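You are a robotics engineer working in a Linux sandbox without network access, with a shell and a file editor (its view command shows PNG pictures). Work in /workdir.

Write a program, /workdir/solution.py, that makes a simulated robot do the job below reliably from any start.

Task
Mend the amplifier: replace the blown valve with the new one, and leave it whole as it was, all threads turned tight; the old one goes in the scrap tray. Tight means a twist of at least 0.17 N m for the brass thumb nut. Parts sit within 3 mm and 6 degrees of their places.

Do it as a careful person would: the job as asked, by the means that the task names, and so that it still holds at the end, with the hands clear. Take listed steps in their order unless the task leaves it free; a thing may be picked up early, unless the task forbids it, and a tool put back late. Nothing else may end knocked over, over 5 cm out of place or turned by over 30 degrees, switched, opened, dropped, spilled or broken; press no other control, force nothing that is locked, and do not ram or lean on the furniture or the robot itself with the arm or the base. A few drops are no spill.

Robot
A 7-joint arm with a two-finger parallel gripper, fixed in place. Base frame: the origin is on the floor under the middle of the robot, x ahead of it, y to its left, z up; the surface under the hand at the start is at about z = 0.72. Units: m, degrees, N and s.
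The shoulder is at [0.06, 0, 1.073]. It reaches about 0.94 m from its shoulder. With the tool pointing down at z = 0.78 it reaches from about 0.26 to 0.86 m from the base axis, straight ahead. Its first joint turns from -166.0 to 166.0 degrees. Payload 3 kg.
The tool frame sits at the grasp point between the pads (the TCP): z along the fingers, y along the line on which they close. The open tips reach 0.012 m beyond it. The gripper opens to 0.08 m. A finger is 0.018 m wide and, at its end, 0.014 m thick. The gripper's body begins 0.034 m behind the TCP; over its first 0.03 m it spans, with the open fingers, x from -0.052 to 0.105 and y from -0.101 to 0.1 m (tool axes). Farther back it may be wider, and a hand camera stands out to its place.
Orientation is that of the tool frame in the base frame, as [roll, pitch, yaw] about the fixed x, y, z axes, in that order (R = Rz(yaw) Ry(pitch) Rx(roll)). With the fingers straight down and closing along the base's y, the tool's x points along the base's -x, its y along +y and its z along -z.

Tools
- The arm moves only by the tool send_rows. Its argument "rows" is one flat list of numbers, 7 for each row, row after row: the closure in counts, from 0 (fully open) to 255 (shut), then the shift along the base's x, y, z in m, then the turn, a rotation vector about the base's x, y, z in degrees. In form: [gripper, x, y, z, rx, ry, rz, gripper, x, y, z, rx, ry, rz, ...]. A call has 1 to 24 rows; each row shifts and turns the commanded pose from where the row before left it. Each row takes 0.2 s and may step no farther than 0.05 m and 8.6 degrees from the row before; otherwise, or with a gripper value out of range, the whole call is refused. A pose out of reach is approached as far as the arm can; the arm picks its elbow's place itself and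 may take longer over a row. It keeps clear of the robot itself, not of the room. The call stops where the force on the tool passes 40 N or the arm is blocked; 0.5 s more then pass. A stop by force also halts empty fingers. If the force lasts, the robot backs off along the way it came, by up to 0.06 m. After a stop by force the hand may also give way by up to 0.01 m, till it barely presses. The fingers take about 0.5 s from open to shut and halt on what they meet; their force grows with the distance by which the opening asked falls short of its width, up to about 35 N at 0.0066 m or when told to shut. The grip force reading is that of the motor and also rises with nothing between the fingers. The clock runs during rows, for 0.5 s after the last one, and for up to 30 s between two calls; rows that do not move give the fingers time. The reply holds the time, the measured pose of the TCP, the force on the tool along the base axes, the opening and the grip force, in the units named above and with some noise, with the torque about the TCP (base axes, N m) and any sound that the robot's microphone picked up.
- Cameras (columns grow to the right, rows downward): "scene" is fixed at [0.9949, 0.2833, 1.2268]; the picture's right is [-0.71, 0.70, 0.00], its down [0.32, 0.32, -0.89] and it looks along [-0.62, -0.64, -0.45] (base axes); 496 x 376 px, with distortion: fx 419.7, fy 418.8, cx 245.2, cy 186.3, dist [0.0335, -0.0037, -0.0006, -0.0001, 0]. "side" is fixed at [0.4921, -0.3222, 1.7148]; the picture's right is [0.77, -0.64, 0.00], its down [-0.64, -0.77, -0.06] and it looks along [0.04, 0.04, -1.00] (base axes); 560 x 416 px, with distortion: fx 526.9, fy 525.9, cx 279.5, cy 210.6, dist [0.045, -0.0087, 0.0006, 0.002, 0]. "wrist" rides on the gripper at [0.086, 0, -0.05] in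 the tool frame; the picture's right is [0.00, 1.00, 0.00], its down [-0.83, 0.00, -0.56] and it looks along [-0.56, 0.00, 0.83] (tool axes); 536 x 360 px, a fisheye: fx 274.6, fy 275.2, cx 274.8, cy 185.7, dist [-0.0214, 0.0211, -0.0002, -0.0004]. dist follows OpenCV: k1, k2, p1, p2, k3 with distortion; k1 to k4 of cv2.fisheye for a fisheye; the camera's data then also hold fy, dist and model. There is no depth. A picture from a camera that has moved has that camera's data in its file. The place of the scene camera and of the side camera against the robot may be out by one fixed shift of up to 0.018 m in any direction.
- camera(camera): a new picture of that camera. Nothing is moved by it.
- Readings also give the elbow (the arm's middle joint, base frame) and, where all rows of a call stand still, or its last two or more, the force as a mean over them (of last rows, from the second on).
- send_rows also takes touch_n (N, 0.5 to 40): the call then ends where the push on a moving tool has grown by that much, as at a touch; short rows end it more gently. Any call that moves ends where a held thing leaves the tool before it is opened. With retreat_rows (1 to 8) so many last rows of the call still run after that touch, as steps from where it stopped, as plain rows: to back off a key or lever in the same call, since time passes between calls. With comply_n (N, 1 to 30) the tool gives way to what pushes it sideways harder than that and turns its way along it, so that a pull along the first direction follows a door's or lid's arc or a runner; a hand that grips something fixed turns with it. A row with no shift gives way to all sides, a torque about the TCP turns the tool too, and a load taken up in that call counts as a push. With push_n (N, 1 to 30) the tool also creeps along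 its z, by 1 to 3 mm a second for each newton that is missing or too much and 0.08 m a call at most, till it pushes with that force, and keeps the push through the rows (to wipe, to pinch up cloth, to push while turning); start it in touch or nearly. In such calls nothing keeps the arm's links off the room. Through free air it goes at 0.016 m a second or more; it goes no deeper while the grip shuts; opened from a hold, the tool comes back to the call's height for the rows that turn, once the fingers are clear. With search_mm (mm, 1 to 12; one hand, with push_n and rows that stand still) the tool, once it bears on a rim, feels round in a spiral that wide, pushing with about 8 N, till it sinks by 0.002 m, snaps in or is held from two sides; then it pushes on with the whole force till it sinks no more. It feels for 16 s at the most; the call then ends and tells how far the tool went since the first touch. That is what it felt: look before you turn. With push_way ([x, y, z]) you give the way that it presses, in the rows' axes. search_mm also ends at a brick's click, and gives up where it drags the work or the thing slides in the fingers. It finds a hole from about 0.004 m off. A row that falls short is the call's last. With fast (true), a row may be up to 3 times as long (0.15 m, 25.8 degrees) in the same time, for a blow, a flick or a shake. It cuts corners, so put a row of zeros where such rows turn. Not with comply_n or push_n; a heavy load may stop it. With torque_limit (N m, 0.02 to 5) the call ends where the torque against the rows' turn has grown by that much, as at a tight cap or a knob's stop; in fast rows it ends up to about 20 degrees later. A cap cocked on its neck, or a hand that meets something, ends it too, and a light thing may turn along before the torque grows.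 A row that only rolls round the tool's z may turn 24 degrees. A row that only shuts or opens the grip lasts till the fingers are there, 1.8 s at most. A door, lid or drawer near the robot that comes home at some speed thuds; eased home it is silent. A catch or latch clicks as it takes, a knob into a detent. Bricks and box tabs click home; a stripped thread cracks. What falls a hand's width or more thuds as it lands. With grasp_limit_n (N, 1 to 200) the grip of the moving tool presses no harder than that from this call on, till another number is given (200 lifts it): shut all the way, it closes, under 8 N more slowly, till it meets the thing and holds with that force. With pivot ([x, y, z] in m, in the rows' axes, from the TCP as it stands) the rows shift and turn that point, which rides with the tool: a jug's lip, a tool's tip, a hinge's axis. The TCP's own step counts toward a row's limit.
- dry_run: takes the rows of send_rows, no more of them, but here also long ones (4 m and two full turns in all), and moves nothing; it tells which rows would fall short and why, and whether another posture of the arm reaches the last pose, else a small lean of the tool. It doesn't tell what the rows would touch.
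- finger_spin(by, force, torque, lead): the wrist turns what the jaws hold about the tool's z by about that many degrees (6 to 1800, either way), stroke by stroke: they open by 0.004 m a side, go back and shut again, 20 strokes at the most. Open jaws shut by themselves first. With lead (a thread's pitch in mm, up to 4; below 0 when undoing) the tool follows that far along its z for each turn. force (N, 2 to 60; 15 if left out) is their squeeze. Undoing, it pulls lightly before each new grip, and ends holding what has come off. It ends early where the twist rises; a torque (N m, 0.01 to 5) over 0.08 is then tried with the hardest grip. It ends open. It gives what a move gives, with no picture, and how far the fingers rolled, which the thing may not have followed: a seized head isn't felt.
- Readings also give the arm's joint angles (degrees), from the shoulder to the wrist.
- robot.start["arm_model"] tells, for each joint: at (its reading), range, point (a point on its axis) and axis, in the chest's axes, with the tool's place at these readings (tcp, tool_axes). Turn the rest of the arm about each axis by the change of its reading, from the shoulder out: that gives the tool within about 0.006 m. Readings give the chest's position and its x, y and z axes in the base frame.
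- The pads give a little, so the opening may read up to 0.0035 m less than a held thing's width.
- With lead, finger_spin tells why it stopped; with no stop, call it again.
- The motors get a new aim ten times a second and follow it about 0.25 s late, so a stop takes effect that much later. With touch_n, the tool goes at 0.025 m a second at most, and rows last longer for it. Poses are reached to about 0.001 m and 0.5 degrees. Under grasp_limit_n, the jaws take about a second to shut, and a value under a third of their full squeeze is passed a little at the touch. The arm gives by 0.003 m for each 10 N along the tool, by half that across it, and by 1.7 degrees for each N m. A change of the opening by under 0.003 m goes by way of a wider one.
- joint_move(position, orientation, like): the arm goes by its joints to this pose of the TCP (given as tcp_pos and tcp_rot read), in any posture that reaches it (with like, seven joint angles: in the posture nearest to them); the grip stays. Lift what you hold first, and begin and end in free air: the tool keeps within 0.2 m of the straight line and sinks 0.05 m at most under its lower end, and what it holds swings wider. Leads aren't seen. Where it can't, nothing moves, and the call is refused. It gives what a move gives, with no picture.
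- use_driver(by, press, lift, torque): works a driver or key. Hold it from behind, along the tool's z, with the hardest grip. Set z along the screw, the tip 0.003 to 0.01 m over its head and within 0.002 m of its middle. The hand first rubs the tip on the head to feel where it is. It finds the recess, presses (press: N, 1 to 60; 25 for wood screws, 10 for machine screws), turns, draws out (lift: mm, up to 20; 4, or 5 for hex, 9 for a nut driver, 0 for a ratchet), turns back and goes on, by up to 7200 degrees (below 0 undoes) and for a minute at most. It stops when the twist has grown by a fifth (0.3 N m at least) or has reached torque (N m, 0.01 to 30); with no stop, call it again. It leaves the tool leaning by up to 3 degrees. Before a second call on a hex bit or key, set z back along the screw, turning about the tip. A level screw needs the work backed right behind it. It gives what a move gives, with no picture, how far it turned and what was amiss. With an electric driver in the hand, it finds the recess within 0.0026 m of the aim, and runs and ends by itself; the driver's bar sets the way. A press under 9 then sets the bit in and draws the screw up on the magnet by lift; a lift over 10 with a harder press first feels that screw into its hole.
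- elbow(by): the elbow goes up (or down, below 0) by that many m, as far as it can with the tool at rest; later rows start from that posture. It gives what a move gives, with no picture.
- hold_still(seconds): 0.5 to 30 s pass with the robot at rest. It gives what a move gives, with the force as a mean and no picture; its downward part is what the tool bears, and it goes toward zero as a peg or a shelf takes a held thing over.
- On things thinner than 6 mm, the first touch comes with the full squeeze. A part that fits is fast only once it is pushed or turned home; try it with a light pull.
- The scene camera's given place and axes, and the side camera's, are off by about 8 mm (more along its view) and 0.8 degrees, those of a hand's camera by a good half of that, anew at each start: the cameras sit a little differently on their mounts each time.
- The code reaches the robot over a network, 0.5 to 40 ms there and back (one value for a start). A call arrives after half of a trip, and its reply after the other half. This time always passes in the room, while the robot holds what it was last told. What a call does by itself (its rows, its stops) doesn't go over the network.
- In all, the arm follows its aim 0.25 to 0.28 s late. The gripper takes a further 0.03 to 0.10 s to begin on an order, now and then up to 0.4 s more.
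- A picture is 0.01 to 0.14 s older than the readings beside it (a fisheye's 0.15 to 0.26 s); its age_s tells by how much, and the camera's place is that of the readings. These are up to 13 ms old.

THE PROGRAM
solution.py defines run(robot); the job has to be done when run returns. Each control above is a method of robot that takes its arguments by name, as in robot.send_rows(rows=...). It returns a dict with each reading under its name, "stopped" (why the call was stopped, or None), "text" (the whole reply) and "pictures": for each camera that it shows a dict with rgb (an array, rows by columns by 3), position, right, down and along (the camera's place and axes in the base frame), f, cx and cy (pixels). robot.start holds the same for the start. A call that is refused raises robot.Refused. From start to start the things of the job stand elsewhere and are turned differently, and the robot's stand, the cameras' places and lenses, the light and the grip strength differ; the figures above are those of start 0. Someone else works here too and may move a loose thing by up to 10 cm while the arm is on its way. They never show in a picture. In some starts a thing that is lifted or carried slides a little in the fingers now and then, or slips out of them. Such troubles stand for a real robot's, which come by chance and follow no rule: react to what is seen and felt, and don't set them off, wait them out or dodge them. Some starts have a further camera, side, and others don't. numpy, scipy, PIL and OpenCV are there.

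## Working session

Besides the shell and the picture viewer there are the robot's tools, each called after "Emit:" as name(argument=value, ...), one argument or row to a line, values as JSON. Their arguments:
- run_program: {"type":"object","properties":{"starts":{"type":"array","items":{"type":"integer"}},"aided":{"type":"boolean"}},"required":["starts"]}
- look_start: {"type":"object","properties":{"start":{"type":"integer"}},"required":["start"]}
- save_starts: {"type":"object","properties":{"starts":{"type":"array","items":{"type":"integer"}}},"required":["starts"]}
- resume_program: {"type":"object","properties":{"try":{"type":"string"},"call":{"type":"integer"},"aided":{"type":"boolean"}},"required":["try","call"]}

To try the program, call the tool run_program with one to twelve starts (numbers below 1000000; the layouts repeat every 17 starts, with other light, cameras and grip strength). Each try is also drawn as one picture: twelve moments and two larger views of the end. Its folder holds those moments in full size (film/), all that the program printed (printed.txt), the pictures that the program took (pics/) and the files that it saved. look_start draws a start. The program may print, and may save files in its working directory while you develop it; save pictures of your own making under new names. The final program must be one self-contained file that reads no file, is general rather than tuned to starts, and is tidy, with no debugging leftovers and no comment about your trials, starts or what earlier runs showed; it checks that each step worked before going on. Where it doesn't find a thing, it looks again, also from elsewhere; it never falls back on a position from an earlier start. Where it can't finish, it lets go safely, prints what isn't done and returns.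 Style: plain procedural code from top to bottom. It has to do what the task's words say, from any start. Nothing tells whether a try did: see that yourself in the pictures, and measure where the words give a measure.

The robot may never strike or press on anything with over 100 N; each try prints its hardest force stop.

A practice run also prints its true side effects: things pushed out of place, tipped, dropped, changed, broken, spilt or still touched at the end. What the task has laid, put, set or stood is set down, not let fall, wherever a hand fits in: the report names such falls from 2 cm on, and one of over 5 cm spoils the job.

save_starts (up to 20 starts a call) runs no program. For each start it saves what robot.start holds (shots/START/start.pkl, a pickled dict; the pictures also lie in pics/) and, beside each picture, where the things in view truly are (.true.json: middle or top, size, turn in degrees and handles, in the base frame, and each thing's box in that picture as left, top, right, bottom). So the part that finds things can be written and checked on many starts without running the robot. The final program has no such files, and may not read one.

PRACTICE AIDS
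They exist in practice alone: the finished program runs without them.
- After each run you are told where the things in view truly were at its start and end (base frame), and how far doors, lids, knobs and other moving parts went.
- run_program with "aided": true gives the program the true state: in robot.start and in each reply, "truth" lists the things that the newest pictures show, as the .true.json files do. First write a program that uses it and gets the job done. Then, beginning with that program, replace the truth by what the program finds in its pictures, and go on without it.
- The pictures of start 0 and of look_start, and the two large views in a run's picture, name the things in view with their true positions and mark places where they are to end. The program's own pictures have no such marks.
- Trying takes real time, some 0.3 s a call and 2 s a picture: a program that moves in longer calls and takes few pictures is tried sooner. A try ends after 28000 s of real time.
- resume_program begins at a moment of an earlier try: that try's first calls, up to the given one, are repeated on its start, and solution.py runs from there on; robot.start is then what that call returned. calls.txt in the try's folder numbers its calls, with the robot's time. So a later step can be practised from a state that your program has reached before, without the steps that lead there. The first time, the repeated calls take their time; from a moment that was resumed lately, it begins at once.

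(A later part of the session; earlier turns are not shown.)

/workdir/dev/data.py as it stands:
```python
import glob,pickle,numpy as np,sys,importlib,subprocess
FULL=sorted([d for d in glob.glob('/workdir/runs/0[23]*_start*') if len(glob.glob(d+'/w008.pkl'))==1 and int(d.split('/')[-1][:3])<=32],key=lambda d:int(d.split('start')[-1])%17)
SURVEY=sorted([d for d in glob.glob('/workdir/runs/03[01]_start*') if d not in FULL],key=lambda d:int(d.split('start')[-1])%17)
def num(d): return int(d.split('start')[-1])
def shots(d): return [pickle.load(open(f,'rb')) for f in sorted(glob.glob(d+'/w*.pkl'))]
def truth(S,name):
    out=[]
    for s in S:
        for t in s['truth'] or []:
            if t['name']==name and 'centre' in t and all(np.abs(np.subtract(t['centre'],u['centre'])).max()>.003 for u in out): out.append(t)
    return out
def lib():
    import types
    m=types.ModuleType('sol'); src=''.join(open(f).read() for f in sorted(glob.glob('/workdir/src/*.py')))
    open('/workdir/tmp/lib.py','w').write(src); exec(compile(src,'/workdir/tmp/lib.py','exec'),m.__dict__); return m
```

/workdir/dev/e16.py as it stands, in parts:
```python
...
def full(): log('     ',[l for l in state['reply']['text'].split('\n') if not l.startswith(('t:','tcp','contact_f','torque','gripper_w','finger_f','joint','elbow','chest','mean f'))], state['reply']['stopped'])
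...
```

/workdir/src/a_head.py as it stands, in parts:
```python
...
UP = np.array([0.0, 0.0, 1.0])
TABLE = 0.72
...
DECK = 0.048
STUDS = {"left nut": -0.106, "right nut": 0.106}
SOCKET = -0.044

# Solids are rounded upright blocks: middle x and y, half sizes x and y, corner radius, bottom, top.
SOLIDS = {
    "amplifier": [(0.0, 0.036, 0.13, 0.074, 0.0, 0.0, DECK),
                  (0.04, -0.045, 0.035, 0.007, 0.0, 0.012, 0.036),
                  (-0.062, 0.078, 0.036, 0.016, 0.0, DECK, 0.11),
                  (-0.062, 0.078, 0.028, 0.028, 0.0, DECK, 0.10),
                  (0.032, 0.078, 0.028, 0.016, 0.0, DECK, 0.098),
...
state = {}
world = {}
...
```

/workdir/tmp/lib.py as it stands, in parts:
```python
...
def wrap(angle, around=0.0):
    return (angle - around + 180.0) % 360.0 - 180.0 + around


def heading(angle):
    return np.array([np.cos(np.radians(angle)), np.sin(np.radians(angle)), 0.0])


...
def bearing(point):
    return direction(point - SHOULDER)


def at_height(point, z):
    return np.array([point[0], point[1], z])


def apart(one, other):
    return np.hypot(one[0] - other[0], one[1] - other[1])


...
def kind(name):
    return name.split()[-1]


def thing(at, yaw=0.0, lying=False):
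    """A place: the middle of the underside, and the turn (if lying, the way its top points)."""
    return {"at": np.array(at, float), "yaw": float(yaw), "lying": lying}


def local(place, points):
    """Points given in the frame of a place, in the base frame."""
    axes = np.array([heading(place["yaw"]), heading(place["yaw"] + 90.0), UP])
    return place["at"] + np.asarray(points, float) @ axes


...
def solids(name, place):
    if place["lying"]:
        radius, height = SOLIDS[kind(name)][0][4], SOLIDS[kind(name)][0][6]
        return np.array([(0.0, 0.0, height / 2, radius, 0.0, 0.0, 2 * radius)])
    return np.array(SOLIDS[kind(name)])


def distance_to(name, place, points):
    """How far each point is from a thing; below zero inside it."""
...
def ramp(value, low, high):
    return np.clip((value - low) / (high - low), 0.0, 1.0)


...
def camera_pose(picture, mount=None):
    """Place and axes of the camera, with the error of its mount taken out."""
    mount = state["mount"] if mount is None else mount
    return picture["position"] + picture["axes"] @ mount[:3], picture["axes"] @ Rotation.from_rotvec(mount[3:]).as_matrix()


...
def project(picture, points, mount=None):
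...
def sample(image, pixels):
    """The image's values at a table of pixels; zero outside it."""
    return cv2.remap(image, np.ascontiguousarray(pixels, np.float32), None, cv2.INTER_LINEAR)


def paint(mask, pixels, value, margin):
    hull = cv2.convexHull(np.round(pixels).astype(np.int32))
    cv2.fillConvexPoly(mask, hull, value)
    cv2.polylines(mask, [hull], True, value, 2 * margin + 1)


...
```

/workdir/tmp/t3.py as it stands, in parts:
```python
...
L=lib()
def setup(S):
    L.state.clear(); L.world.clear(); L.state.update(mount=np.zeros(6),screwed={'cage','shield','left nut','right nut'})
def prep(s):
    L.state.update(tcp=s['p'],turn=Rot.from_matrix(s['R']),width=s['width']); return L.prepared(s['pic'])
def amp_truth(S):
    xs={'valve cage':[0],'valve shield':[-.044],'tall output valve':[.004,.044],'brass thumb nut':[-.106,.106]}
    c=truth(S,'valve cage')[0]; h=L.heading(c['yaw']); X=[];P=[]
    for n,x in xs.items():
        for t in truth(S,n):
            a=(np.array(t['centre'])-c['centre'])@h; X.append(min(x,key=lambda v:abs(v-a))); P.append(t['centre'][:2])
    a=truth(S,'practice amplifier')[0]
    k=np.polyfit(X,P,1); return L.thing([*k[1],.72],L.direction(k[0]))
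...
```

```bash
cd /workdir; cat > src/d_fit.py <<'E'


# ---------------------------------------------------------------- fitting shapes to pictures

def lathe(profile):
    """Corners of a round body given by (radius, height) pairs."""
    return np.array([radius * heading(angle) + z * UP for radius, z in profile for angle in range(0, 360, 12)])


def block(xs, ys, zs):
    return np.array([(x, y, z) for x in xs for y in ys for z in zs])


def rounded(xs, ys, zs, radius):
    ball = radius * lathe([(np.cos(angle), np.sin(angle)) for angle in np.radians(np.arange(-90, 91, 30))])[::2]
    return (block(*[(low + radius, high - radius) for low, high in (xs, ys, zs)])[:, None] + ball).reshape(-1, 3)


# For each kind of thing: the layer that shows it, the image in which its outline is a step, and its convex bodies.
LOOKS = {
    "amplifier": ("red", "red", [rounded((-0.1298, 0.1298), (-0.0386, 0.1106), (0.005, 0.0475), 0.004)]),
    "cage": ("grey", "any", [block((-0.066, 0.066), (-0.026, 0.026), (0.0, 0.088)), block((-0.12, 0.12), (-0.014, 0.014), (0.0, 0.002))]),
    "shield": ("grey", "any", [lathe([(0.015, 0.0), (0.015, 0.062)])]),
    "valve": ("grey", "any", [lathe([(0.009, 0.007), (0.011, 0.01), (0.011, 0.044), (0.0095, 0.049), (0.006, 0.0525), (0.001, 0.054)])]),
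    "nut": ("yellow", "yellow", [lathe([(0.0126, 0.005), (0.0126, 0.0135)])]),
    "tray": ("yellow", "yellow", [rounded((-0.064, 0.064), (-0.049, 0.049), (0.0, 0.028), 0.004)]),
    "holder": ("wood", "any", [block((-0.04, 0.04), (-0.04, 0.04), (0.0, 0.008)), block((-0.023, 0.023), (-0.023, 0.023), (0.008, 0.026))]),
}


def placed(name, place, points):
    """Points of a thing, given as it stands, in the base frame."""
    if place["lying"]:
        radius, height = SOLIDS[kind(name)][0][4], SOLIDS[kind(name)][0][6]
        points = np.stack([points[:, 2] - height / 2, points[:, 1], radius - points[:, 0]], axis=1)
    return local(place, points)


def riders(name, place):
    """The parts that now sit on the amplifier, each at its seat."""
    return {part: thing(local(place, SEATS[part]), place["yaw"]) for part in state["fitted"] if name == "amplifier"}


def level_map(pictures, layer, grid):
    """A layer's mean over the pictures, at a grid of points."""
    total, weight = 0.0, 0.0
    for picture in pictures:
        pixels = project(picture, grid)
        shown = sample(picture["open"], pixels)
        total, weight = total + shown * sample(picture[layer], pixels), weight + shown
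    return total / np.maximum(weight, min(1.5, len(pictures)))


def square_grid(middle, reach, step):
    steps = np.arange(-round(reach / step), round(reach / step) + 1) * step
    return np.stack([*np.meshgrid(middle[0] + steps, middle[1] + steps, indexing="ij"), np.full((len(steps),) * 2, TABLE)], axis=-1)


def sweep(pictures, name, around, reach, count):
    """The likeliest places: the thing's layer should fill its solids and end around them."""
    layer, large = LOOKS[kind(name)][0], kind(name) in ("amplifier", "cage", "tray")
    step = 0.006 if large else 0.003
    grid, stencil = square_grid(around, reach + 0.05, step), square_grid((0.0, 0.0), 0.18 if large else 0.06, step)
    heights = {"amplifier": [0.03], "cage": [0.002, 0.03, 0.07], "tray": [0.002], "holder": [0.02], "nut": [0.008]}
    heights = heights.get(kind(name), [0.012, 0.028, 0.046])
    maps = [level_map(pictures, layer, grid + z * UP) for z in heights]
    poses = [(yaw, False) for yaw in {"amplifier": range(0, 360, 6), "cage": range(0, 180, 6), "tray": range(0, 180, 10),
                                      "holder": range(0, 90, 10)}.get(kind(name), [0])]
    poses += [(yaw, True) for yaw in range(0, 180, 15) if kind(name) in ("valve", "shield")]
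    found = []
    for yaw, lying in poses:
        gaps = np.array([distance_to(name, thing(TABLE * UP, yaw, lying), stencil + z * UP) for z in heights[:1 if lying else None]])
        inside, outside = gaps < -0.001, (gaps > 0.012) & (gaps < 0.022)
        kernels = (inside / inside.sum() - outside / outside.sum()).astype(np.float32)
        score = sum(cv2.filter2D(level, -1, kernel, borderType=cv2.BORDER_CONSTANT) for level, kernel in zip(maps, kernels))
        peaks = (score == cv2.dilate(score, np.ones((7, 7)))) & (score > 0.15) & (np.linalg.norm((grid - around)[..., :2], axis=-1) < reach)
        found += [(value, thing(point, yaw, lying)) for value, point in zip(score[peaks], grid[peaks])]
    places = []
    for _, place in sorted(found, key=lambda one: -one[0]):
        taken = any(distance_to(other, world[other], place["at"] + 0.015 * UP) < -0.002 for other in world if other != name)
        again = any(apart(place["at"], other["at"]) < 0.015 and place["lying"] == other["lying"] for other in places)
        if not taken and not again and len(places) < count:
            places.append(place)
    return places


def hidden(lens, points, scene):
    """Which points lie behind the things of the scene."""
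    way = (lens - points) / np.linalg.norm(lens - points, axis=1, keepdims=True)
    probes = points[:, None] + way[:, None] * np.arange(0.004, 0.12, 0.007)[:, None]
    gaps = [distance_to(name, place, probes).min(axis=1) for name, place in scene.items() if apart(place["at"], points[0]) < 0.35]
    return np.min(gaps + [np.ones(len(points))], axis=0) < -0.0008


def outline(picture, name, place, body, scene):
    """Points of a body's outline that the picture shows (in the thing's frame), and the outward way at each."""
    lens = camera_pose(picture)[0]
    rays = placed(name, place, body) - lens
    ring = body[cv2.convexHull((rays[:, :2] / np.maximum(-rays[:, 2:], 0.005)).astype(np.float32), returnPoints=False)[:, 0]]
    ring = np.vstack([ring, ring[:1]])
    run = np.concatenate([[0.0], np.cumsum(np.linalg.norm(np.diff(ring, axis=0), axis=1))])
    marks = np.linspace(0.0, run[-1], int(np.clip(run[-1] / 0.003, 40, 120)), endpoint=False)
    points, ahead = (np.stack([np.interp(marks + more, run, ring[:, i]) for i in range(3)], axis=1) for more in (0.0, 0.001))
    pixels = project(picture, placed(name, place, points))
    along = project(picture, placed(name, place, ahead)) - pixels
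    normals = along[:, ::-1] * (1.0, -1.0) / (np.linalg.norm(along, axis=1, keepdims=True) + 1e-9)
    normals *= np.sign(np.sum(normals * (pixels - pixels.mean(axis=0))))
    shown = (sample(picture["open"], pixels[None])[0] > 0.99) & ~hidden(lens, placed(name, place, points), scene)
    return points[shown], normals[shown]


def outlines(pictures, name, place):
    """All outlines of a thing, for the amplifier with its nuts: (picture, step image, points, normals)."""
    scene = {**world, name: place, **riders(name, place)}
    bodies = [(LOOKS[kind(name)][1], body) for body in LOOKS[kind(name)][2]]
    bodies += [("yellow", LOOKS["nut"][2][0] + SEATS[part]) for part in riders(name, place) if kind(part) == "nut"]
    found = [(picture, layer, *outline(picture, name, place, body, scene)) for picture in pictures for layer, body in bodies]
    return [one for one in found if len(one[2])]


def agreement(pictures, name, place, shifts):
    """How well the pictures' edges run along the outline, from -1 to 1, for each shift of the place."""
    total, count = np.zeros(len(shifts)), 10.0
    for picture, _, points, normals in outlines(pictures, name, place):
        grain = sample(picture["grain"], project(picture, placed(name, place, points) + shifts[:, None]))
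        doubled = np.stack([normals[:, 0] ** 2 - normals[:, 1] ** 2, 2.0 * normals[:, 0] * normals[:, 1]], axis=1)
        total, count = total + np.sum(grain * doubled, axis=(1, 2)), count + len(points)
    return total / count


def snap(pictures, name, place):
    """The place nearby whose outline agrees best with the pictures."""
    steps = np.arange(-0.009, 0.0091, 0.0015)
    on_holder = "holder" in world and kind(name) in ("valve", "nut") and apart(place["at"], world["holder"]["at"]) < 0.07
    turns = [0.0] if SOLIDS[kind(name)][0][4] and not place["lying"] else [-6.0, -3.0, 0.0, 3.0, 6.0]
    turns = turns + [turn + 180.0 for turn in turns if place["lying"]]
    choices = []
    for height in (0.0, 0.008, 0.017, 0.026) if on_holder else (0.0,):
        shifts = block(*[(2.0 if on_holder else 1.0) * steps] * 2, [0.0])
        for turn in turns:
            start = thing(at_height(place["at"], TABLE + height), place["yaw"] + turn * (1.0 + place["lying"] * (abs(turn) < 90)), place["lying"])
            values = agreement(pictures, name, start, shifts)
            choices.append((values.max(), thing(start["at"] + shifts[values.argmax()], start["yaw"], start["lying"])))
    return max(choices, key=lambda one: one[0])


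def nearest_steps(picture, layer, pixels, normals, reach):
    """Where the picture has a step near each outline point, and how clear it is."""
    offsets = np.arange(-reach - 1.0, reach + 1.01, 0.5)
    profile = sample(picture["steps"][layer], pixels[:, None] + normals[:, None] * offsets[:, None])
    slope = profile[:, :-2] - profile[:, 2:]
    slope = np.linalg.norm(slope, axis=2) / 1.7 if layer == "any" else slope
    offsets = offsets[1:-1]
    best = np.clip(np.argmax(slope * np.exp(-0.5 * (offsets / reach) ** 2), axis=1), 1, len(offsets) - 2)
    before, peak, after = (slope[np.arange(len(best)), best + i] for i in (-1, 0, 1))
    between = np.clip(0.5 * (before - after) / np.minimum(before - 2 * peak + after, -1e-6), -1.5, 1.5)
    return pixels + normals * (offsets[best] + 0.5 * between)[:, None], ramp(peak, 0.008, 0.05)


def refine(pictures, name, place, reaches=(3.0, 2.0, 1.5), calibrate=False):
    """Move a place, and the camera's mount if asked, till the outlines lie on the pictures' steps."""
    for reach in reaches:
        marks = [(picture, points, normals, *nearest_steps(picture, layer, project(picture, placed(name, place, points)), normals, reach))
                 for picture, layer, points, normals in outlines(pictures, name, place)]

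        def moved(change):
            return thing(place["at"] + 0.001 * at_height(change, 0.0), place["yaw"] + 0.5 * change[2], place["lying"])

        def mount(change):
            return state["mount"] + change[3:] * np.repeat([0.001, 0.004], 3) if calibrate else state["mount"]

        def misses(change):
            return np.concatenate([0.1 * change] + [
                clear * np.sum((project(picture, placed(name, moved(change), points), mount(change)) - found) * normals, axis=1)
                for picture, points, normals, found, clear in marks])

        change = optimize.least_squares(misses, np.zeros(9 if calibrate else 3), loss="cauchy", f_scale=0.3 * reach, max_nfev=15).x
        place, state["mount"] = moved(change), mount(change)
    return place
E
python - <<'E'
s=open('/workdir/src/a_head.py').read()
s=s.replace('''STUDS = {"left nut": -0.106, "right nut": 0.106}
SOCKET = -0.044
''','''SOCKET = -0.044
SEATS = {"left nut": np.array([-0.106, 0.0, DECK + 0.002]), "right nut": np.array([0.106, 0.0, DECK + 0.002]),
         "cage": np.array([0.0, 0.0, DECK]), "shield": np.array([SOCKET, 0.0, DECK]),
         "blown valve": np.array([SOCKET, 0.0, DECK + 0.001]), "new valve": np.array([SOCKET, 0.0, DECK + 0.001])}
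''')
open('/workdir/src/a_head.py','w').write(s)
E
sed -i "s/screwed={/fitted={/" tmp/t3.py
cat > tmp/t7.py <<'E'
import sys; sys.path.insert(0,'tmp')
from t3 import *
Z=np.zeros((1,3))
def best(P,name,around,reach,count):
    c=[L.snap(P,name,p) for p in L.sweep(P,name,around,reach,count)]
    return c
def show(c,t,period=360):
    return ' '.join('[%.2f %s%.0fmm %.0f]'%(v,'L' if p['lying'] else '',1000*L.apart(p['at'],t[0]),(p['yaw']-t[1]+period/2)%period-period/2) for v,p in c)
if __name__=='__main__':
  for d in FULL+SURVEY:
    S=shots(d); setup(S); T=amp_truth(S); prep(S[1]); P=[prep(s) for s in S[:3]]; t0=time.time()
    mid=L.SHOULDER+.6*L.heading(L.bearing(S[1]['p']))
    c=best(P,'amplifier',mid,.35,3); print(num(d),'amp',show(c,(T['at'],T['yaw'])),end=' ')
    A=L.refine(P,'amplifier',max(c,key=lambda o:o[0])[1],(8,5,3,2),True); L.world['amplifier']=A; L.world.update(L.riders('amplifier',A)); print('-> %.1f %.1f'%(1000*L.apart(A['at'],T['at']),L.wrap(A['yaw']-T['yaw'])),end=' ')
    for n,tn,per,k in (('tray','scrap tray',180,2),('holder','spare valve holder',90,2),('new valve','new valve',360,4)):
        t=truth(S,tn); c=best(P,n,A['at'],.5,k); print('|',n,show(c,(t[0]['centre'],t[0]['yaw']),per) if t else 'no truth %d'%len(c),end=' ')
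        if c: L.world[n]=max(c,key=lambda o:o[0])[1]
    print('%.1fs'%(time.time()-t0))
E
python tmp/t7.py
```

```text
34 amp [0.29 72mm -179] [0.51 3mm 1] [0.23 19mm -11] -> 3.4 -0.5 | tray [0.75 11mm 0] [0.36 25mm 83] | holder [0.65 3mm 1] [0.34 341mm -30] | new valve [0.31 L16mm 45] [0.56 5mm 18] [0.37 273mm 18] [0.67 L105mm 129] 1.6s
18 amp [0.37 77mm 178] [0.63 4mm -2] [0.05 72mm -38] -> 3.3 0.1 | tray [0.77 13mm 3] [0.40 20mm 86] | holder [0.65 4mm 2] [0.32 346mm -22] | new valve [0.63 L398mm 66] [0.47 L30mm -39] [0.45 L171mm -54] [0.73 L356mm -72] 1.7s
19 amp [0.38 73mm 180] [0.64 5mm -0] [0.25 20mm 9] -> 34.6 -3.4 | tray [0.78 49mm -2] [0.35 63mm 85] | holder [0.66 32mm -4] [0.33 380mm -40] | new valve [0.39 L35mm -157] [0.51 40mm 131] [0.54 L146mm -163] [0.49 L510mm -97] 1.6s
37 amp [0.67 6mm -2] [0.40 76mm 178] [0.08 28mm 22] -> 5.0 -0.4 | tray [0.78 11mm -2] [0.43 12mm 84] | holder [0.70 5mm -1] [0.12 469mm 6] | new valve [0.35 L15mm -79] [0.63 L111mm -34] [0.67 L95mm -31] [0.66 L68mm -124] 1.8s
21 amp [0.69 4mm -1] [0.45 70mm 179] [0.03 59mm 44] -> 3.4 0.1 | tray [0.72 12mm 0] [0.33 10mm -76] | holder [0.55 2mm 1] [0.30 346mm 4] | new valve [0.72 L52mm 135] [0.68 L145mm 120] [0.60 L346mm 153] [0.69 L48mm 138] 1.7s
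39 amp [0.34 80mm -179] [0.53 8mm 1] [0.09 21mm 19] -> 4.0 -0.5 | tray [0.82 9mm -1] [0.49 14mm 86] | holder [0.66 4mm 1] [0.27 353mm -26] | new valve [0.24 L14mm -18] [0.53 8mm 21] [0.64 L264mm -15] [0.62 L257mm -18] 1.6s
23 amp [0.39 68mm -179] [0.70 4mm 1] [0.36 18mm -8] -> 6.5 -0.6 | tray [0.72 14mm 0] [0.22 29mm -83] | holder [0.67 7mm -2] [0.15 332mm 31] | new valve [0.30 L10mm -13] [0.50 7mm -79] [0.60 L86mm -118] [0.67 L118mm -127] 1.6s
41 amp [0.41 4mm 1] [0.32 71mm -176] [0.14 16mm 10] -> 1.9 0.0 | tray [0.87 3mm 1] [0.20 35mm 84] | holder [0.66 2mm 0] [0.16 459mm -19] | new valve [0.47 L7mm -88] [0.70 L209mm 65] [0.26 6mm 176] [0.69 L86mm -88] 1.5s
42 amp [0.34 76mm 179] [0.68 2mm -1] [0.28 11mm 8] -> 23.4 -2.5 | tray [0.73 34mm 0] | holder [0.65 21mm -1] [0.23 352mm -15] | new valve [0.27 L23mm 173] [0.40 25mm 116] [0.66 L97mm 17] [0.55 L106mm 110] 1.7s
43 amp [0.69 7mm 1] [0.33 67mm 178] [0.24 55mm 172] -> 4.0 0.6 | tray [0.79 4mm 0] [0.37 25mm -89] | holder [0.67 6mm 3] [0.27 297mm -35] | new valve [0.62 5mm 165] [0.63 L232mm -171] [0.27 L2mm 90] [0.60 L223mm -174] 1.8s
44 amp [0.53 9mm -0] [0.33 77mm -177] [0.08 57mm 12] -> 10.7 -1.3 | tray [0.72 18mm 0] [0.42 7mm -89] | holder [0.66 11mm -2] [0.31 346mm -3] | new valve [0.26 L22mm -104] [0.75 L155mm -38] [0.47 16mm -167] [0.70 L167mm -38] 2.0s
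28 amp [0.40 73mm -180] [0.64 5mm 0] [0.09 27mm 21] -> 6.0 -0.3 | tray [0.85 10mm -2] [0.22 24mm 80] | holder [0.68 6mm 1] [0.33 298mm -13] | new valve [0.40 L12mm 154] [0.65 L134mm -179] [0.69 5mm 67] [0.53 L320mm 25] 1.7s
46 amp [0.37 67mm 180] [0.74 5mm -0] [0.24 53mm 168] -> 6.8 0.6 | tray [0.75 12mm 1] [0.40 23mm -89] | holder [0.69 9mm 2] [0.26 342mm -16] | new valve [0.27 L25mm -14] [0.51 7mm -119] [0.65 L85mm 13] [0.72 L80mm 16] 1.8s
47 amp [0.50 5mm -0] [0.37 66mm -177] [0.10 29mm 9] -> 5.1 0.6 | tray [0.70 9mm 3] [0.40 22mm 87] | holder [0.66 5mm 0] [0.23 345mm 44] | new valve [0.70 L74mm 163] [0.48 L57mm 79] [0.45 L76mm 82] [0.37 5mm 16] 2.0s
48 amp [0.37 77mm 178] [0.68 7mm -2] [0.26 67mm 172] -> 1.8 -0.3 | tray [0.72 4mm 3] [0.26 36mm 77] | holder [0.69 1mm 2] [0.32 322mm -11] | new valve [0.28 L16mm -179] [0.72 L159mm -113] [0.43 5mm 70] [0.70 L215mm 70] 1.8s
32 amp [0.65 8mm -1] [0.03 52mm 35] [0.39 67mm 179] -> 15.9 1.1 | tray [0.72 22mm 3] [0.39 41mm -87] | holder [0.68 16mm 3] [0.13 491mm 0] | new valve [0.72 L15mm -89] [0.55 L358mm 88] [0.63 L99mm -83] [0.58 L102mm -140] 1.7s
33 amp [0.33 72mm 179] [0.63 1mm -1] [0.13 41mm -7] -> 2.4 -0.2 | tray [0.68 11mm 0] [0.25 29mm -67] | holder [0.67 3mm 0] [0.17 277mm 13] | new valve [0.24 L13mm 68] [0.50 L191mm 104] [0.60 L459mm 164] [0.53 L191mm 110] 1.8s
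17 amp [0.34 71mm -179] [0.68 3mm 1] [0.29 17mm -8] -> 6.2 0.4 | tray [0.77 6mm 0] | holder [0.47 7mm -10] [0.32 338mm -26] | new valve [0.27 L20mm 54] [0.42 5mm 18] [0.34 265mm 18] [0.64 L110mm 123] 1.6s
20 amp [0.02 50mm 28] [0.19 13mm 4] [0.08 76mm 34] -> 25.5 -2.0 | tray [0.77 30mm -2] [0.27 37mm -85] | holder [0.68 25mm -2] [0.14 478mm -4] | new valve [0.27 L18mm -73] [0.67 L81mm -34] [0.61 26mm -160] [0.66 L75mm -37] 1.8s
22 amp [0.39 80mm -179] [0.59 9mm 1] [0.26 71mm 175] -> 17.9 2.1 | tray [0.79 28mm 2] [0.50 15mm 86] | holder [0.60 17mm 2] [0.25 342mm -26] | new valve [0.32 L36mm -18] [0.63 L295mm 75] [0.61 L273mm -15] [0.63 L307mm 78] 1.9s
24 amp [0.39 67mm -179] [0.52 5mm 1] [0.42 6mm -2] -> 14.1 -1.1 | tray [0.83 15mm -2] [0.21 41mm 84] | holder [0.66 12mm 0] [0.16 462mm -29] | new valve [0.51 L13mm -97] [0.18 14mm 176] [0.71 L96mm -88] [0.55 L132mm 179] 1.9s
25 amp [0.34 75mm 179] [0.65 4mm -1] [0.30 16mm 8] -> 18.6 1.5 | tray [0.72 24mm 0] [0.38 21mm -84] | holder [0.61 17mm 2] [0.24 332mm -11] | new valve [0.32 L32mm 167] [0.40 20mm 116] [0.69 L97mm -154] [0.67 L97mm -154] 2.0s
26 amp [0.64 8mm 1] [0.29 79mm -179] [0.25 65mm 172] -> 17.4 1.6 | tray [0.75 17mm 3] | holder [0.69 17mm 2] [0.25 293mm -35] | new valve [0.62 14mm 165] [0.63 L236mm -171] [0.59 L230mm -174] [0.37 L17mm -126] 1.9s
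27 amp [0.32 89mm -177] [0.59 6mm -0] [0.27 14mm 9] -> 2.2 -0.1 | tray [0.62 14mm -3] [0.13 32mm -86] | holder [0.69 2mm 1] [0.25 335mm -13] | new valve [0.33 L24mm -86] [0.61 L174mm -35] [0.67 L223mm -62] [0.50 L318mm -62] 1.9s
29 amp [0.36 76mm 180] [0.69 3mm -0] [0.17 18mm -9] -> 6.6 0.3 | tray [0.77 9mm 1] [0.40 32mm -83] | holder [0.67 10mm 2] [0.28 338mm -16] | new valve [0.32 L23mm 169] [0.47 11mm -119] [0.73 L69mm 13] [0.65 L81mm 19] 1.9s
30 amp [0.57 14mm -0] [0.43 63mm 180] [0.05 41mm 24] -> 7.0 0.0 | tray [0.73 17mm 0] [0.47 18mm -90] | holder [0.66 6mm 0] [0.24 351mm -43] | new valve [0.71 L73mm 163] [0.72 L75mm 172] [0.47 L55mm 79] [0.49 L82mm 76] 2.2s
31 amp [0.35 66mm 178] [0.60 4mm 1] [0.17 20mm -11] -> 12.8 -1.3 | tray [0.73 17mm 0] [0.28 41mm 83] | holder [0.70 12mm -1] [0.33 326mm -15] | new valve [0.30 L24mm 169] [0.48 17mm 70] [0.52 L348mm 58] [0.72 L162mm -113] 1.8s
```

```bash
cd /workdir; python - <<'E'
s=open('/workdir/src/d_fit.py').read()
a=s.index('def level_map'); b=s.index('def square_grid')
s=s[:a]+'''def free_pixels(picture, name):
    """The part of a picture that neither the hand nor another known thing takes up."""
    mask = picture["open"].copy()
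    for other, place in world.items():
        for x, y, half_x, half_y, radius, bottom, top in solids(other, place) if other != name else []:
            spread = np.linspace(-1.0, 1.0, 5)
            corners = block(x + (half_x + radius) * spread, y + (half_y + radius) * spread, (bottom, top))
            paint(mask, project(picture, local(place, corners)), 0.0, 5)
    return mask


def level_map(pictures, masks, layer, grid):
    """A layer's mean over the pictures, at a grid of points."""
    total, weight = 0.0, 0.0
    for picture, mask in zip(pictures, masks):
        pixels = project(picture, grid)
        shown = sample(mask, pixels)
        total, weight = total + shown * sample(picture[layer], pixels), weight + shown
    return total / np.maximum(weight, min(1.5, len(pictures)))


'''+s[b:]
s=s.replace('''    maps = [level_map(pictures, layer, grid + z * UP) for z in heights]''','''    masks = [free_pixels(picture, name) if layer == "grey" else picture["open"] for picture in pictures]
    maps = [level_map(pictures, masks, layer, grid + z * UP) for z in heights]''')
s=s.replace('''    for _, place in sorted(found''','''    for value, place in sorted(found''')
s=s.replace('''for other in places)
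''','''for _, other in places)
''')
s=s.replace("places.append(place)","places.append((value, place))")
s=s.replace('''np.concatenate([0.1 * change] + [''','''np.concatenate([0.1 * change[:3], mount(change) * np.repeat([100.0, 60.0], 3)] + [''')
open('/workdir/src/d_fit.py','w').write(s)
E
cat > tmp/t7.py <<'E'
import sys; sys.path.insert(0,'tmp')
from t3 import *
Z=np.zeros((1,3))
def best(P,name,around,reach,count):
    return [(f,*L.snap(P,name,p)) for f,p in L.sweep(P,name,around,reach,count)]
def show(c,t,period=360):
    return ' '.join('[%.2f %.2f %s%.0fmm %.0f]'%(f,v,'L' if p['lying'] else '',1000*L.apart(p['at'],t[0]),(p['yaw']-t[1]+period/2)%period-period/2) for f,v,p in c)
top=lambda c:max(c,key=lambda o:o[0]+o[1])[2]
def scene(d,verbose=False):
    S=shots(d); setup(S); T=amp_truth(S); prep(S[1]); P=[prep(s) for s in S]; t0=time.time()
    mid=L.SHOULDER+.6*L.heading(L.bearing(S[1]['p']))
    c=best(P[:3],'amplifier',mid,.35,3); line='%d amp %s'%(num(d),show(c[:2],(T['at'],T['yaw'])))
    A=L.refine(P[:6],'amplifier',top(c),(12,8,5,3,2,1.5),True); L.world['amplifier']=A; L.world.update(L.riders('amplifier',A)); line+=' -> %.1f %.1f'%(1000*L.apart(A['at'],T['at']),L.wrap(A['yaw']-T['yaw']))
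    for n,tn,per,k in (('tray','scrap tray',180,1),('holder','spare valve holder',90,2),('new valve','new valve',360,4)):
        t=truth(S,tn); c=best(P[:6],n,A['at'],.5,k); line+=' | %s %s'%(n,show(c,(t[0]['centre'],t[0]['yaw']),per))
        if c: L.world[n]=top(c) if n=='new valve' else L.refine(P[:6],n,top(c))
    if verbose: print(line,'%.1fs'%(time.time()-t0))
    return S,P
if __name__=='__main__':
  for d in FULL: scene(d,True)
E
python tmp/t7.py
```

```text
34 amp [0.37 0.29 72mm -179] [0.36 0.51 3mm 1] -> 0.8 -0.4 | tray [0.86 0.79 4mm 0] | holder [0.80 0.61 1mm 1] [0.71 0.24 335mm -40] | new valve [0.90 0.42 L15mm 54] [0.78 0.62 2mm 18] [0.61 0.04 L426mm 96] [0.52 0.43 L483mm -81] 2.5s
18 amp [0.40 0.37 77mm 178] [0.39 0.63 4mm -2] -> 1.1 -0.1 | tray [0.89 0.73 12mm 0] | holder [0.93 0.67 1mm 2] [0.74 0.28 336mm -32] | new valve [0.86 0.24 L20mm -12] [0.75 0.42 4mm -66] [0.58 0.17 L29mm -54] [0.43 0.57 L518mm -117] 2.3s
19 amp [0.44 0.38 73mm 180] [0.43 0.64 5mm -0] -> 0.6 -0.1 | tray [0.81 0.80 7mm 1] | holder [0.88 0.69 1mm 0] [0.69 0.23 357mm 42] | new valve [0.92 0.45 L14mm -142] [0.73 0.57 2mm 131] [0.47 0.40 L447mm 86] [0.46 0.41 L481mm 71] 2.3s
37 amp [0.37 0.67 6mm -2] [0.36 0.40 76mm 178] -> 1.1 0.3 | tray [0.87 0.63 11mm 7] | holder [0.93 0.70 1mm 2] [0.55 0.11 464mm -4] | new valve [0.81 0.28 L13mm -64] [0.73 0.63 1mm -160] [0.56 0.63 L396mm -25] [0.55 0.28 L395mm -28] 2.3s
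21 amp [0.40 0.69 4mm -1] [0.40 0.45 70mm 179] -> 0.5 -0.1 | tray [0.88 0.63 10mm 3] | holder [0.88 0.55 2mm 1] [0.70 0.23 343mm 4] | new valve [0.58 0.63 L334mm -21] [0.54 0.35 L413mm -27] [0.54 0.45 L333mm -12] [0.53 0.36 L387mm -15] 2.4s
39 amp [0.38 0.34 80mm -179] [0.38 0.53 8mm 1] -> 0.3 0.0 | tray [0.81 0.81 5mm 2] | holder [0.90 0.68 2mm 1] [0.67 0.26 349mm -26] | new valve [0.81 0.25 L23mm -177] [0.74 0.49 4mm 21] [0.58 0.19 L296mm 114] [0.54 0.59 L460mm -114] 2.3s
23 amp [0.41 0.39 68mm -179] [0.41 0.70 4mm 1] -> 1.0 0.1 | tray [0.80 0.60 11mm 3] | holder [0.87 0.64 1mm 2] [0.71 0.24 328mm -29] | new valve [0.81 0.33 L9mm 2] [0.78 0.42 1mm -79] [0.58 0.24 L365mm -121] [0.55 0.36 L485mm 71] 2.5s
41 amp [0.37 0.41 4mm 1] [0.37 0.32 71mm -176] -> 0.8 0.1 | tray [0.84 0.73 8mm -2] | holder [0.88 0.67 1mm 0] [0.46 0.13 458mm -29] | new valve [0.97 0.51 L2mm -88] [0.69 0.27 21mm 176] [0.60 0.38 L512mm 89] [0.60 0.46 L616mm -82] 2.6s
42 amp [0.40 0.34 76mm 179] [0.39 0.68 2mm -1] -> 1.2 -0.1 | tray [0.84 0.76 5mm 0] | holder [0.87 0.66 1mm 2] [0.61 0.14 581mm 15] | new valve [0.86 0.27 L12mm 149] [0.80 0.39 0mm 116] [0.60 0.48 L535mm 20] [0.58 0.46 L535mm 17] 2.4s
43 amp [0.40 0.69 7mm 1] [0.39 0.33 67mm 178] -> 0.3 0.1 | tray [0.84 0.74 6mm -3] | holder [0.89 0.69 2mm 3] [0.70 0.22 302mm -35] | new valve [0.85 0.47 1mm 165] [0.65 0.31 L7mm -84] [0.54 0.52 L532mm 75] [0.51 0.26 L538mm -72] 2.4s
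44 amp [0.40 0.53 9mm -0] [0.40 0.33 77mm -177] -> 0.3 -0.2 | tray [0.88 0.77 6mm -2] | holder [0.86 0.68 1mm 1] [0.72 0.24 333mm -13] | new valve [0.85 0.25 L23mm -80] [0.74 0.50 4mm -167] [0.58 0.20 L33mm 151] [0.56 0.22 L558mm -179] 2.5s
28 amp [0.44 0.40 73mm -180] [0.43 0.64 5mm 0] -> 0.4 -0.0 | tray [0.78 0.87 3mm 1] | holder [0.93 0.67 2mm 1] [0.75 0.28 295mm -3] | new valve [0.80 0.52 1mm 67] [0.68 0.29 L7mm -14] [0.68 0.58 L229mm 22] [0.57 0.24 230mm 67] 2.2s
46 amp [0.41 0.37 67mm 180] [0.41 0.74 5mm -0] -> 0.9 0.0 | tray [0.88 0.80 6mm 1] | holder [0.89 0.57 2mm -6] [0.71 0.24 339mm -16] | new valve [0.92 0.31 L12mm -8] [0.78 0.56 3mm -119] [0.66 0.54 L316mm 10] [0.51 0.66 L624mm -164] 2.4s
47 amp [0.43 0.50 5mm -0] [0.42 0.37 66mm -177] -> 0.3 0.2 | tray [0.81 0.62 10mm 6] | holder [0.85 0.64 1mm 0] [0.71 0.18 348mm 44] | new valve [0.62 0.44 2mm 16] [0.54 0.17 L25mm -35] [0.53 0.56 L287mm 145] [0.52 0.26 L313mm 103] 2.5s
48 amp [0.41 0.37 77mm 178] [0.41 0.68 7mm -2] -> 0.7 -0.1 | tray [0.80 0.78 2mm 0] | holder [0.74 0.58 1mm -1] [0.65 0.27 324mm -8] | new valve [0.89 0.35 L14mm -173] [0.76 0.56 5mm 70] [0.55 0.22 514mm 70] [0.55 0.20 L528mm 103] 2.4s
32 amp [0.41 0.65 8mm -1] [0.41 0.03 52mm 35] -> 0.5 -0.1 | tray [0.86 0.65 12mm 0] | holder [0.90 0.66 0mm -1] [0.54 0.08 594mm -30] | new valve [0.94 0.66 L1mm -89] [0.69 0.56 L359mm -95] [0.61 0.20 356mm 136] [0.60 0.11 355mm 136] 2.3s
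33 amp [0.38 0.33 72mm 179] [0.37 0.63 1mm -1] -> 0.4 -0.0 | tray [0.85 0.64 9mm 3] | holder [0.87 0.65 0mm 0] [0.67 0.25 277mm 43] | new valve [0.86 0.31 L20mm 101] [0.73 0.52 4mm 35] [0.64 0.58 L500mm 170] [0.58 0.16 L373mm 38] 2.3s
```

```bash
cd /workdir; cat > tmp/t8.py <<'E'
import sys; sys.path.insert(0,'tmp')
from t7 import *
def overlay(p,name,place,half=70,sc=3):
    c=L.project(p,place['at']+.02*L.UP); u,v=np.round(c).astype(int)
    im=cv2.copyMakeBorder(cam.gam(p['rgb'],.7)[:,:,::-1],400,400,400,400,0)[400+v-half:400+v+half,400+u-half:400+u+half]
    im=cv2.resize(im,None,fx=sc,fy=sc,interpolation=cv2.INTER_CUBIC).copy()
    for _,layer,pts,n in L.outlines([p],name,place):
        for a in L.project(p,L.placed(name,place,pts)):
            A=(a-(u-half,v-half)+.5)*sc-.5; cv2.circle(im,tuple((A*16).astype(int)),14,(255,0,255),-1,cv2.LINE_AA,4)
    return im
def grid(ims,n,out='tmp/m.png'):
    ims=ims+[ims[0]*0]*(-len(ims)%n); cv2.imwrite(out,np.vstack([np.hstack(ims[i:i+n]) for i in range(0,len(ims),n)]))
if __name__=='__main__':
  ims=[]
  for n in (18,37):
    d=[x for x in FULL if num(x)==n][0]; S,P=scene(d); t=truth(S,'scrap tray')[0]; print(t,L.world['tray'])
    T=L.thing(L.at_height(t['centre'],.72),t['yaw'])
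    ims+=[overlay(P[k],'tray',T,100,2) for k in (1,3,8)]+[overlay(P[8],'tray',L.world['tray'],100,2)]
  grid(ims,4)
E
python tmp/t8.py
```

```text
{'name': 'scrap tray', 'centre': [0.766, 0.297, 0.734], 'size': [0.13, 0.1, 0.028], 'yaw': -30.0, 'tilt': 0, 'foot_top_z': [0.72, 0.748]} {'at': array([0.76842626, 0.29749846, 0.72      ]), 'yaw': 149.55748737365616, 'lying': False}
{'name': 'scrap tray', 'centre': [0.706, 0.271, 0.734], 'size': [0.13, 0.1, 0.028], 'yaw': -51.0, 'tilt': 0, 'foot_top_z': [0.72, 0.748]} {'at': array([0.70710416, 0.27186194, 0.72      ]), 'yaw': 129.16520984850044, 'lying': False}
```

View /workdir/tmp/m.png

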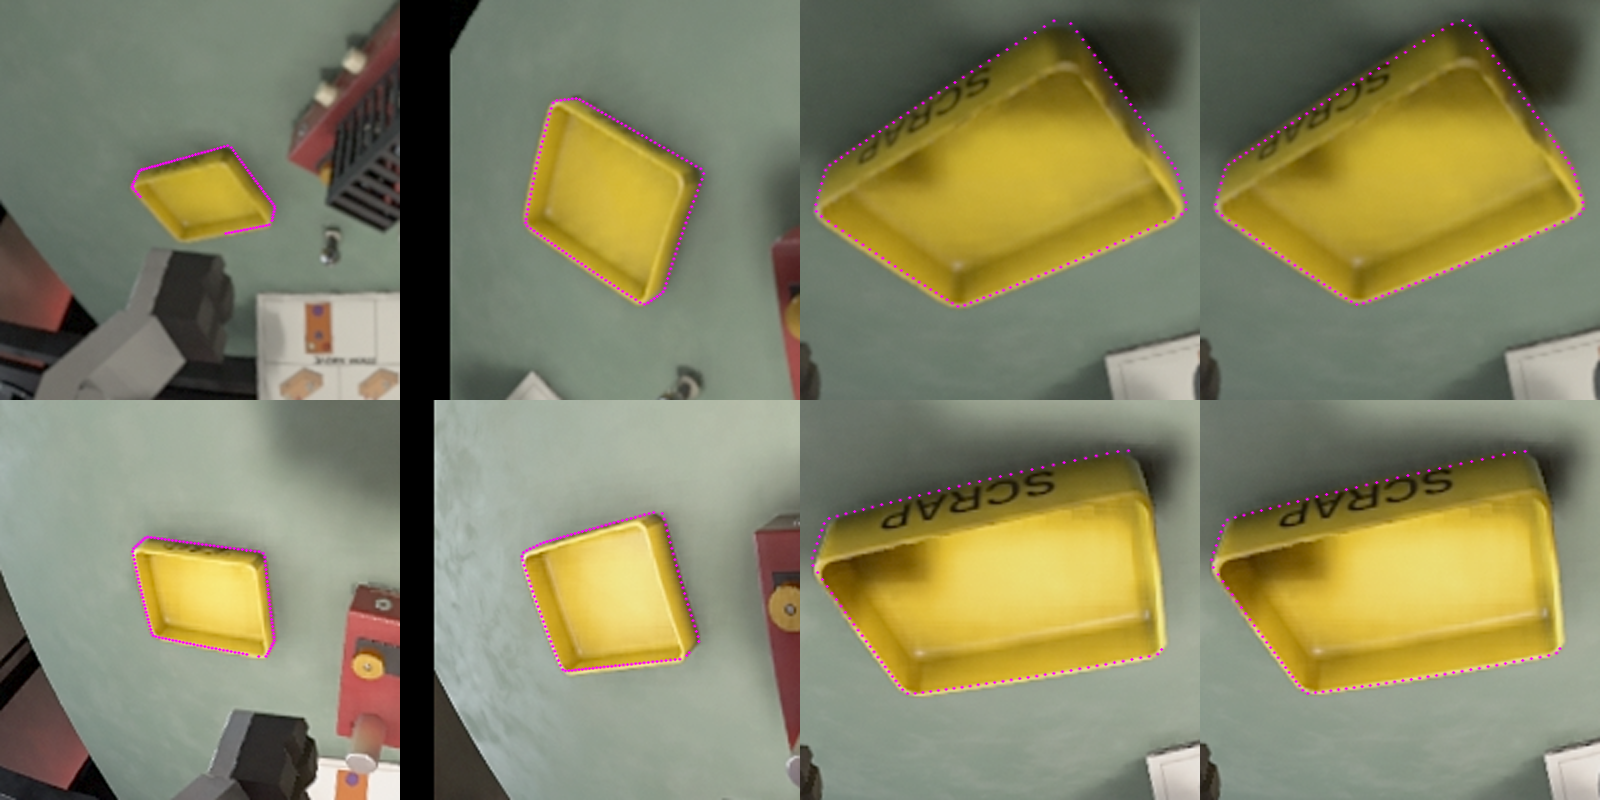

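```bash
cd /workdir; python - <<'E'
s=open('/workdir/src/d_fit.py').read()
s=s.replace('''"tray": [0.002]''','''"tray": [0.016]''')
s=s.replace('''        inside, outside = gaps < -0.001, (gaps > 0.012) & (gaps < 0.022)
        kernels = (inside / inside.sum() - outside / outside.sum()).astype(np.float32)
''','''        inside = np.array([ndimage.binary_fill_holes(gap < (0.002 if large else -0.001)) for gap in gaps])
        outside = (gaps > 0.012) & (gaps < 0.026) & ~inside
        kernels = (inside / inside.sum() - (1.8 if layer == "grey" else 1.0) * outside / outside.sum()).astype(np.float32)
''')
open('/workdir/src/d_fit.py','w').write(s)
E
cat > tmp/t9.py <<'E'
import sys; sys.path.insert(0,'tmp')
from t8 import *
ims=[]
for d in FULL:
    S,P=scene(d); t=truth(S,'new valve')[0]; T=amp_truth(S); off=L.world['amplifier']['at']-T['at']; old=L.world.pop('new valve',None)
    c=best(P[:6],'new valve',T['at'],.5,3); line='%d far %s'%(num(d),show(c,(t['centre'],t['yaw'])))
    c=best(P[6:8],'new valve',np.array(t['centre'])+(.004,.003,0),.12,3); line+=' close '+show(c,(t['centre'],t['yaw']))
    if c:
        p=L.refine(P[6:8],'new valve',top(c)); e=(p['at']-t['centre'])*1000
        print(line,'-> e %.1f %.1f (less amp %.1f %.1f) z %.3f'%(e[0],e[1],e[0]-off[0]*1000,e[1]-off[1]*1000,p['at'][2]),'%.2f'%L.agreement(P[6:8],'new valve',p,Z)[0])
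        ims+=[overlay(P[k],'new valve',p,45,3) for k in (6,7)]
    else: print(line)
grid(ims,6)
E
python tmp/t9.py
```

```text
34 far [0.90 0.42 L14mm 54] [0.67 0.61 2mm 18] [0.47 0.04 L439mm -66] close [0.81 0.46 1mm 18] [0.61 0.27 L13mm 54] -> e -0.3 -0.1 (less amp -1.1 -0.1) z 0.720 0.45
18 far [0.78 0.23 L19mm -12] [0.62 0.41 2mm -66] [0.51 0.16 L29mm -54] close [0.81 0.41 1mm -66] [0.61 0.24 L15mm -63] [0.55 0.23 L13mm 12] -> e 0.9 0.4 (less amp -0.2 0.4) z 0.720 0.40
19 far [0.90 0.43 L15mm -142] [0.58 0.56 4mm 131] [0.41 0.24 L218mm 2] close [0.81 0.33 0mm 131] [0.64 0.24 L14mm -154] -> e 0.3 0.7 (less amp -0.3 0.9) z 0.720 0.37
37 far [0.77 0.28 L14mm -64] [0.59 0.63 1mm -160] [0.37 0.49 L393mm -22] close [0.74 0.43 1mm -160] [0.57 0.32 L17mm -55] [0.39 0.21 L14mm 41] -> e -1.0 0.6 (less amp -0.9 -0.4) z 0.720 0.38
21 far [0.45 0.47 L333mm 153] [0.45 0.63 L333mm -21] [0.40 0.19 333mm 24] close [0.34 0.44 L34mm 150] [0.28 0.25 L24mm 57] [0.26 0.44 1mm 24] -> e 16.1 29.9 (less amp 15.7 30.1) z 0.746 0.32
39 far [0.77 0.25 L23mm -177] [0.61 0.49 4mm 21] [0.31 0.57 L459mm -114] close [0.70 0.31 L12mm 93] [0.58 0.55 1mm 21] [0.51 0.33 L42mm -45] -> e 1.0 0.6 (less amp 0.7 0.6) z 0.720 0.57
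23 far [0.77 0.30 L10mm -7] [0.66 0.42 2mm -79] [0.41 0.24 L361mm -121] close [0.60 0.59 2mm -79] [0.55 0.36 L12mm -178] [0.18 0.10 45mm -79] -> e -1.0 -0.2 (less amp -0.1 -0.5) z 0.720 0.62
41 far [0.97 0.52 L3mm -88] [0.56 0.27 21mm 176] [0.40 0.05 451mm 176] close [0.92 0.51 L1mm 92] [0.54 0.10 11mm 176] [0.32 0.17 L14mm -178] -> e 2.4 0.5 (less amp 1.6 0.7) z 0.720 0.41
42 far [0.84 0.28 L13mm 149] [0.71 0.40 1mm 116] [0.39 0.51 L536mm 23] close [0.78 0.53 0mm 116] [0.63 0.28 L15mm 161] -> e -0.3 0.4 (less amp -1.2 -0.3) z 0.720 0.56
43 far [0.78 0.46 1mm 165] [0.58 0.31 L7mm -84] [0.41 0.09 L264mm 66] close [0.80 0.27 1mm 165] [0.62 0.28 L11mm 123] [0.57 0.26 L12mm 12] -> e -0.4 0.1 (less amp -0.2 -0.1) z 0.720 0.27
44 far [0.81 0.25 L23mm -80] [0.59 0.49 4mm -167] [0.48 0.20 L31mm -32] close [0.82 0.35 2mm -167] [0.62 0.21 L12mm -146] -> e -0.9 0.8 (less amp -0.7 0.7) z 0.720 0.40
28 far [0.70 0.54 1mm 67] [0.64 0.28 L9mm 166] [0.53 0.58 L229mm 22] close [0.74 0.39 1mm 67] [0.61 0.22 L14mm 154] [0.16 0.20 L99mm 136] -> e -1.1 0.2 (less amp -0.7 0.3) z 0.720 0.42
46 far [0.91 0.31 L11mm -8] [0.65 0.54 3mm -119] [0.44 0.53 L316mm 10] close [0.81 0.50 1mm -119] [0.65 0.27 L10mm -8] -> e -0.1 0.1 (less amp -0.8 0.8) z 0.720 0.52
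47 far [0.51 0.45 2mm 16] [0.48 0.17 L25mm -35] [0.44 0.08 367mm 16] close [0.62 0.43 1mm 16] [0.52 0.37 L13mm -17] [0.35 0.20 L21mm 97] -> e -0.2 -0.5 (less amp -0.1 -0.2) z 0.728 0.50
48 far [0.86 0.34 L16mm -173] [0.63 0.55 4mm 70] [0.30 0.24 L475mm -104] close [0.81 0.36 2mm 70] [0.60 0.23 L10mm -149] [0.60 0.29 L10mm 121] -> e -0.1 -1.0 (less amp 0.6 -0.9) z 0.720 0.39
32 far [0.92 0.66 L2mm -89] [0.51 0.54 L360mm -95] [0.44 0.19 355mm 136] close [0.85 0.42 L2mm -89] [0.44 0.10 10mm 136] [0.42 0.09 2mm 136] -> e 0.1 5.0 (less amp -0.3 4.7) z 0.720 0.25
33 far [0.82 0.31 L20mm 101] [0.59 0.52 5mm 35] [0.39 0.58 L500mm 170] close [0.82 0.44 2mm 35] [0.63 0.26 L9mm 116] -> e -0.1 -0.9 (less amp -0.3 -0.5) z 0.720 0.48
```

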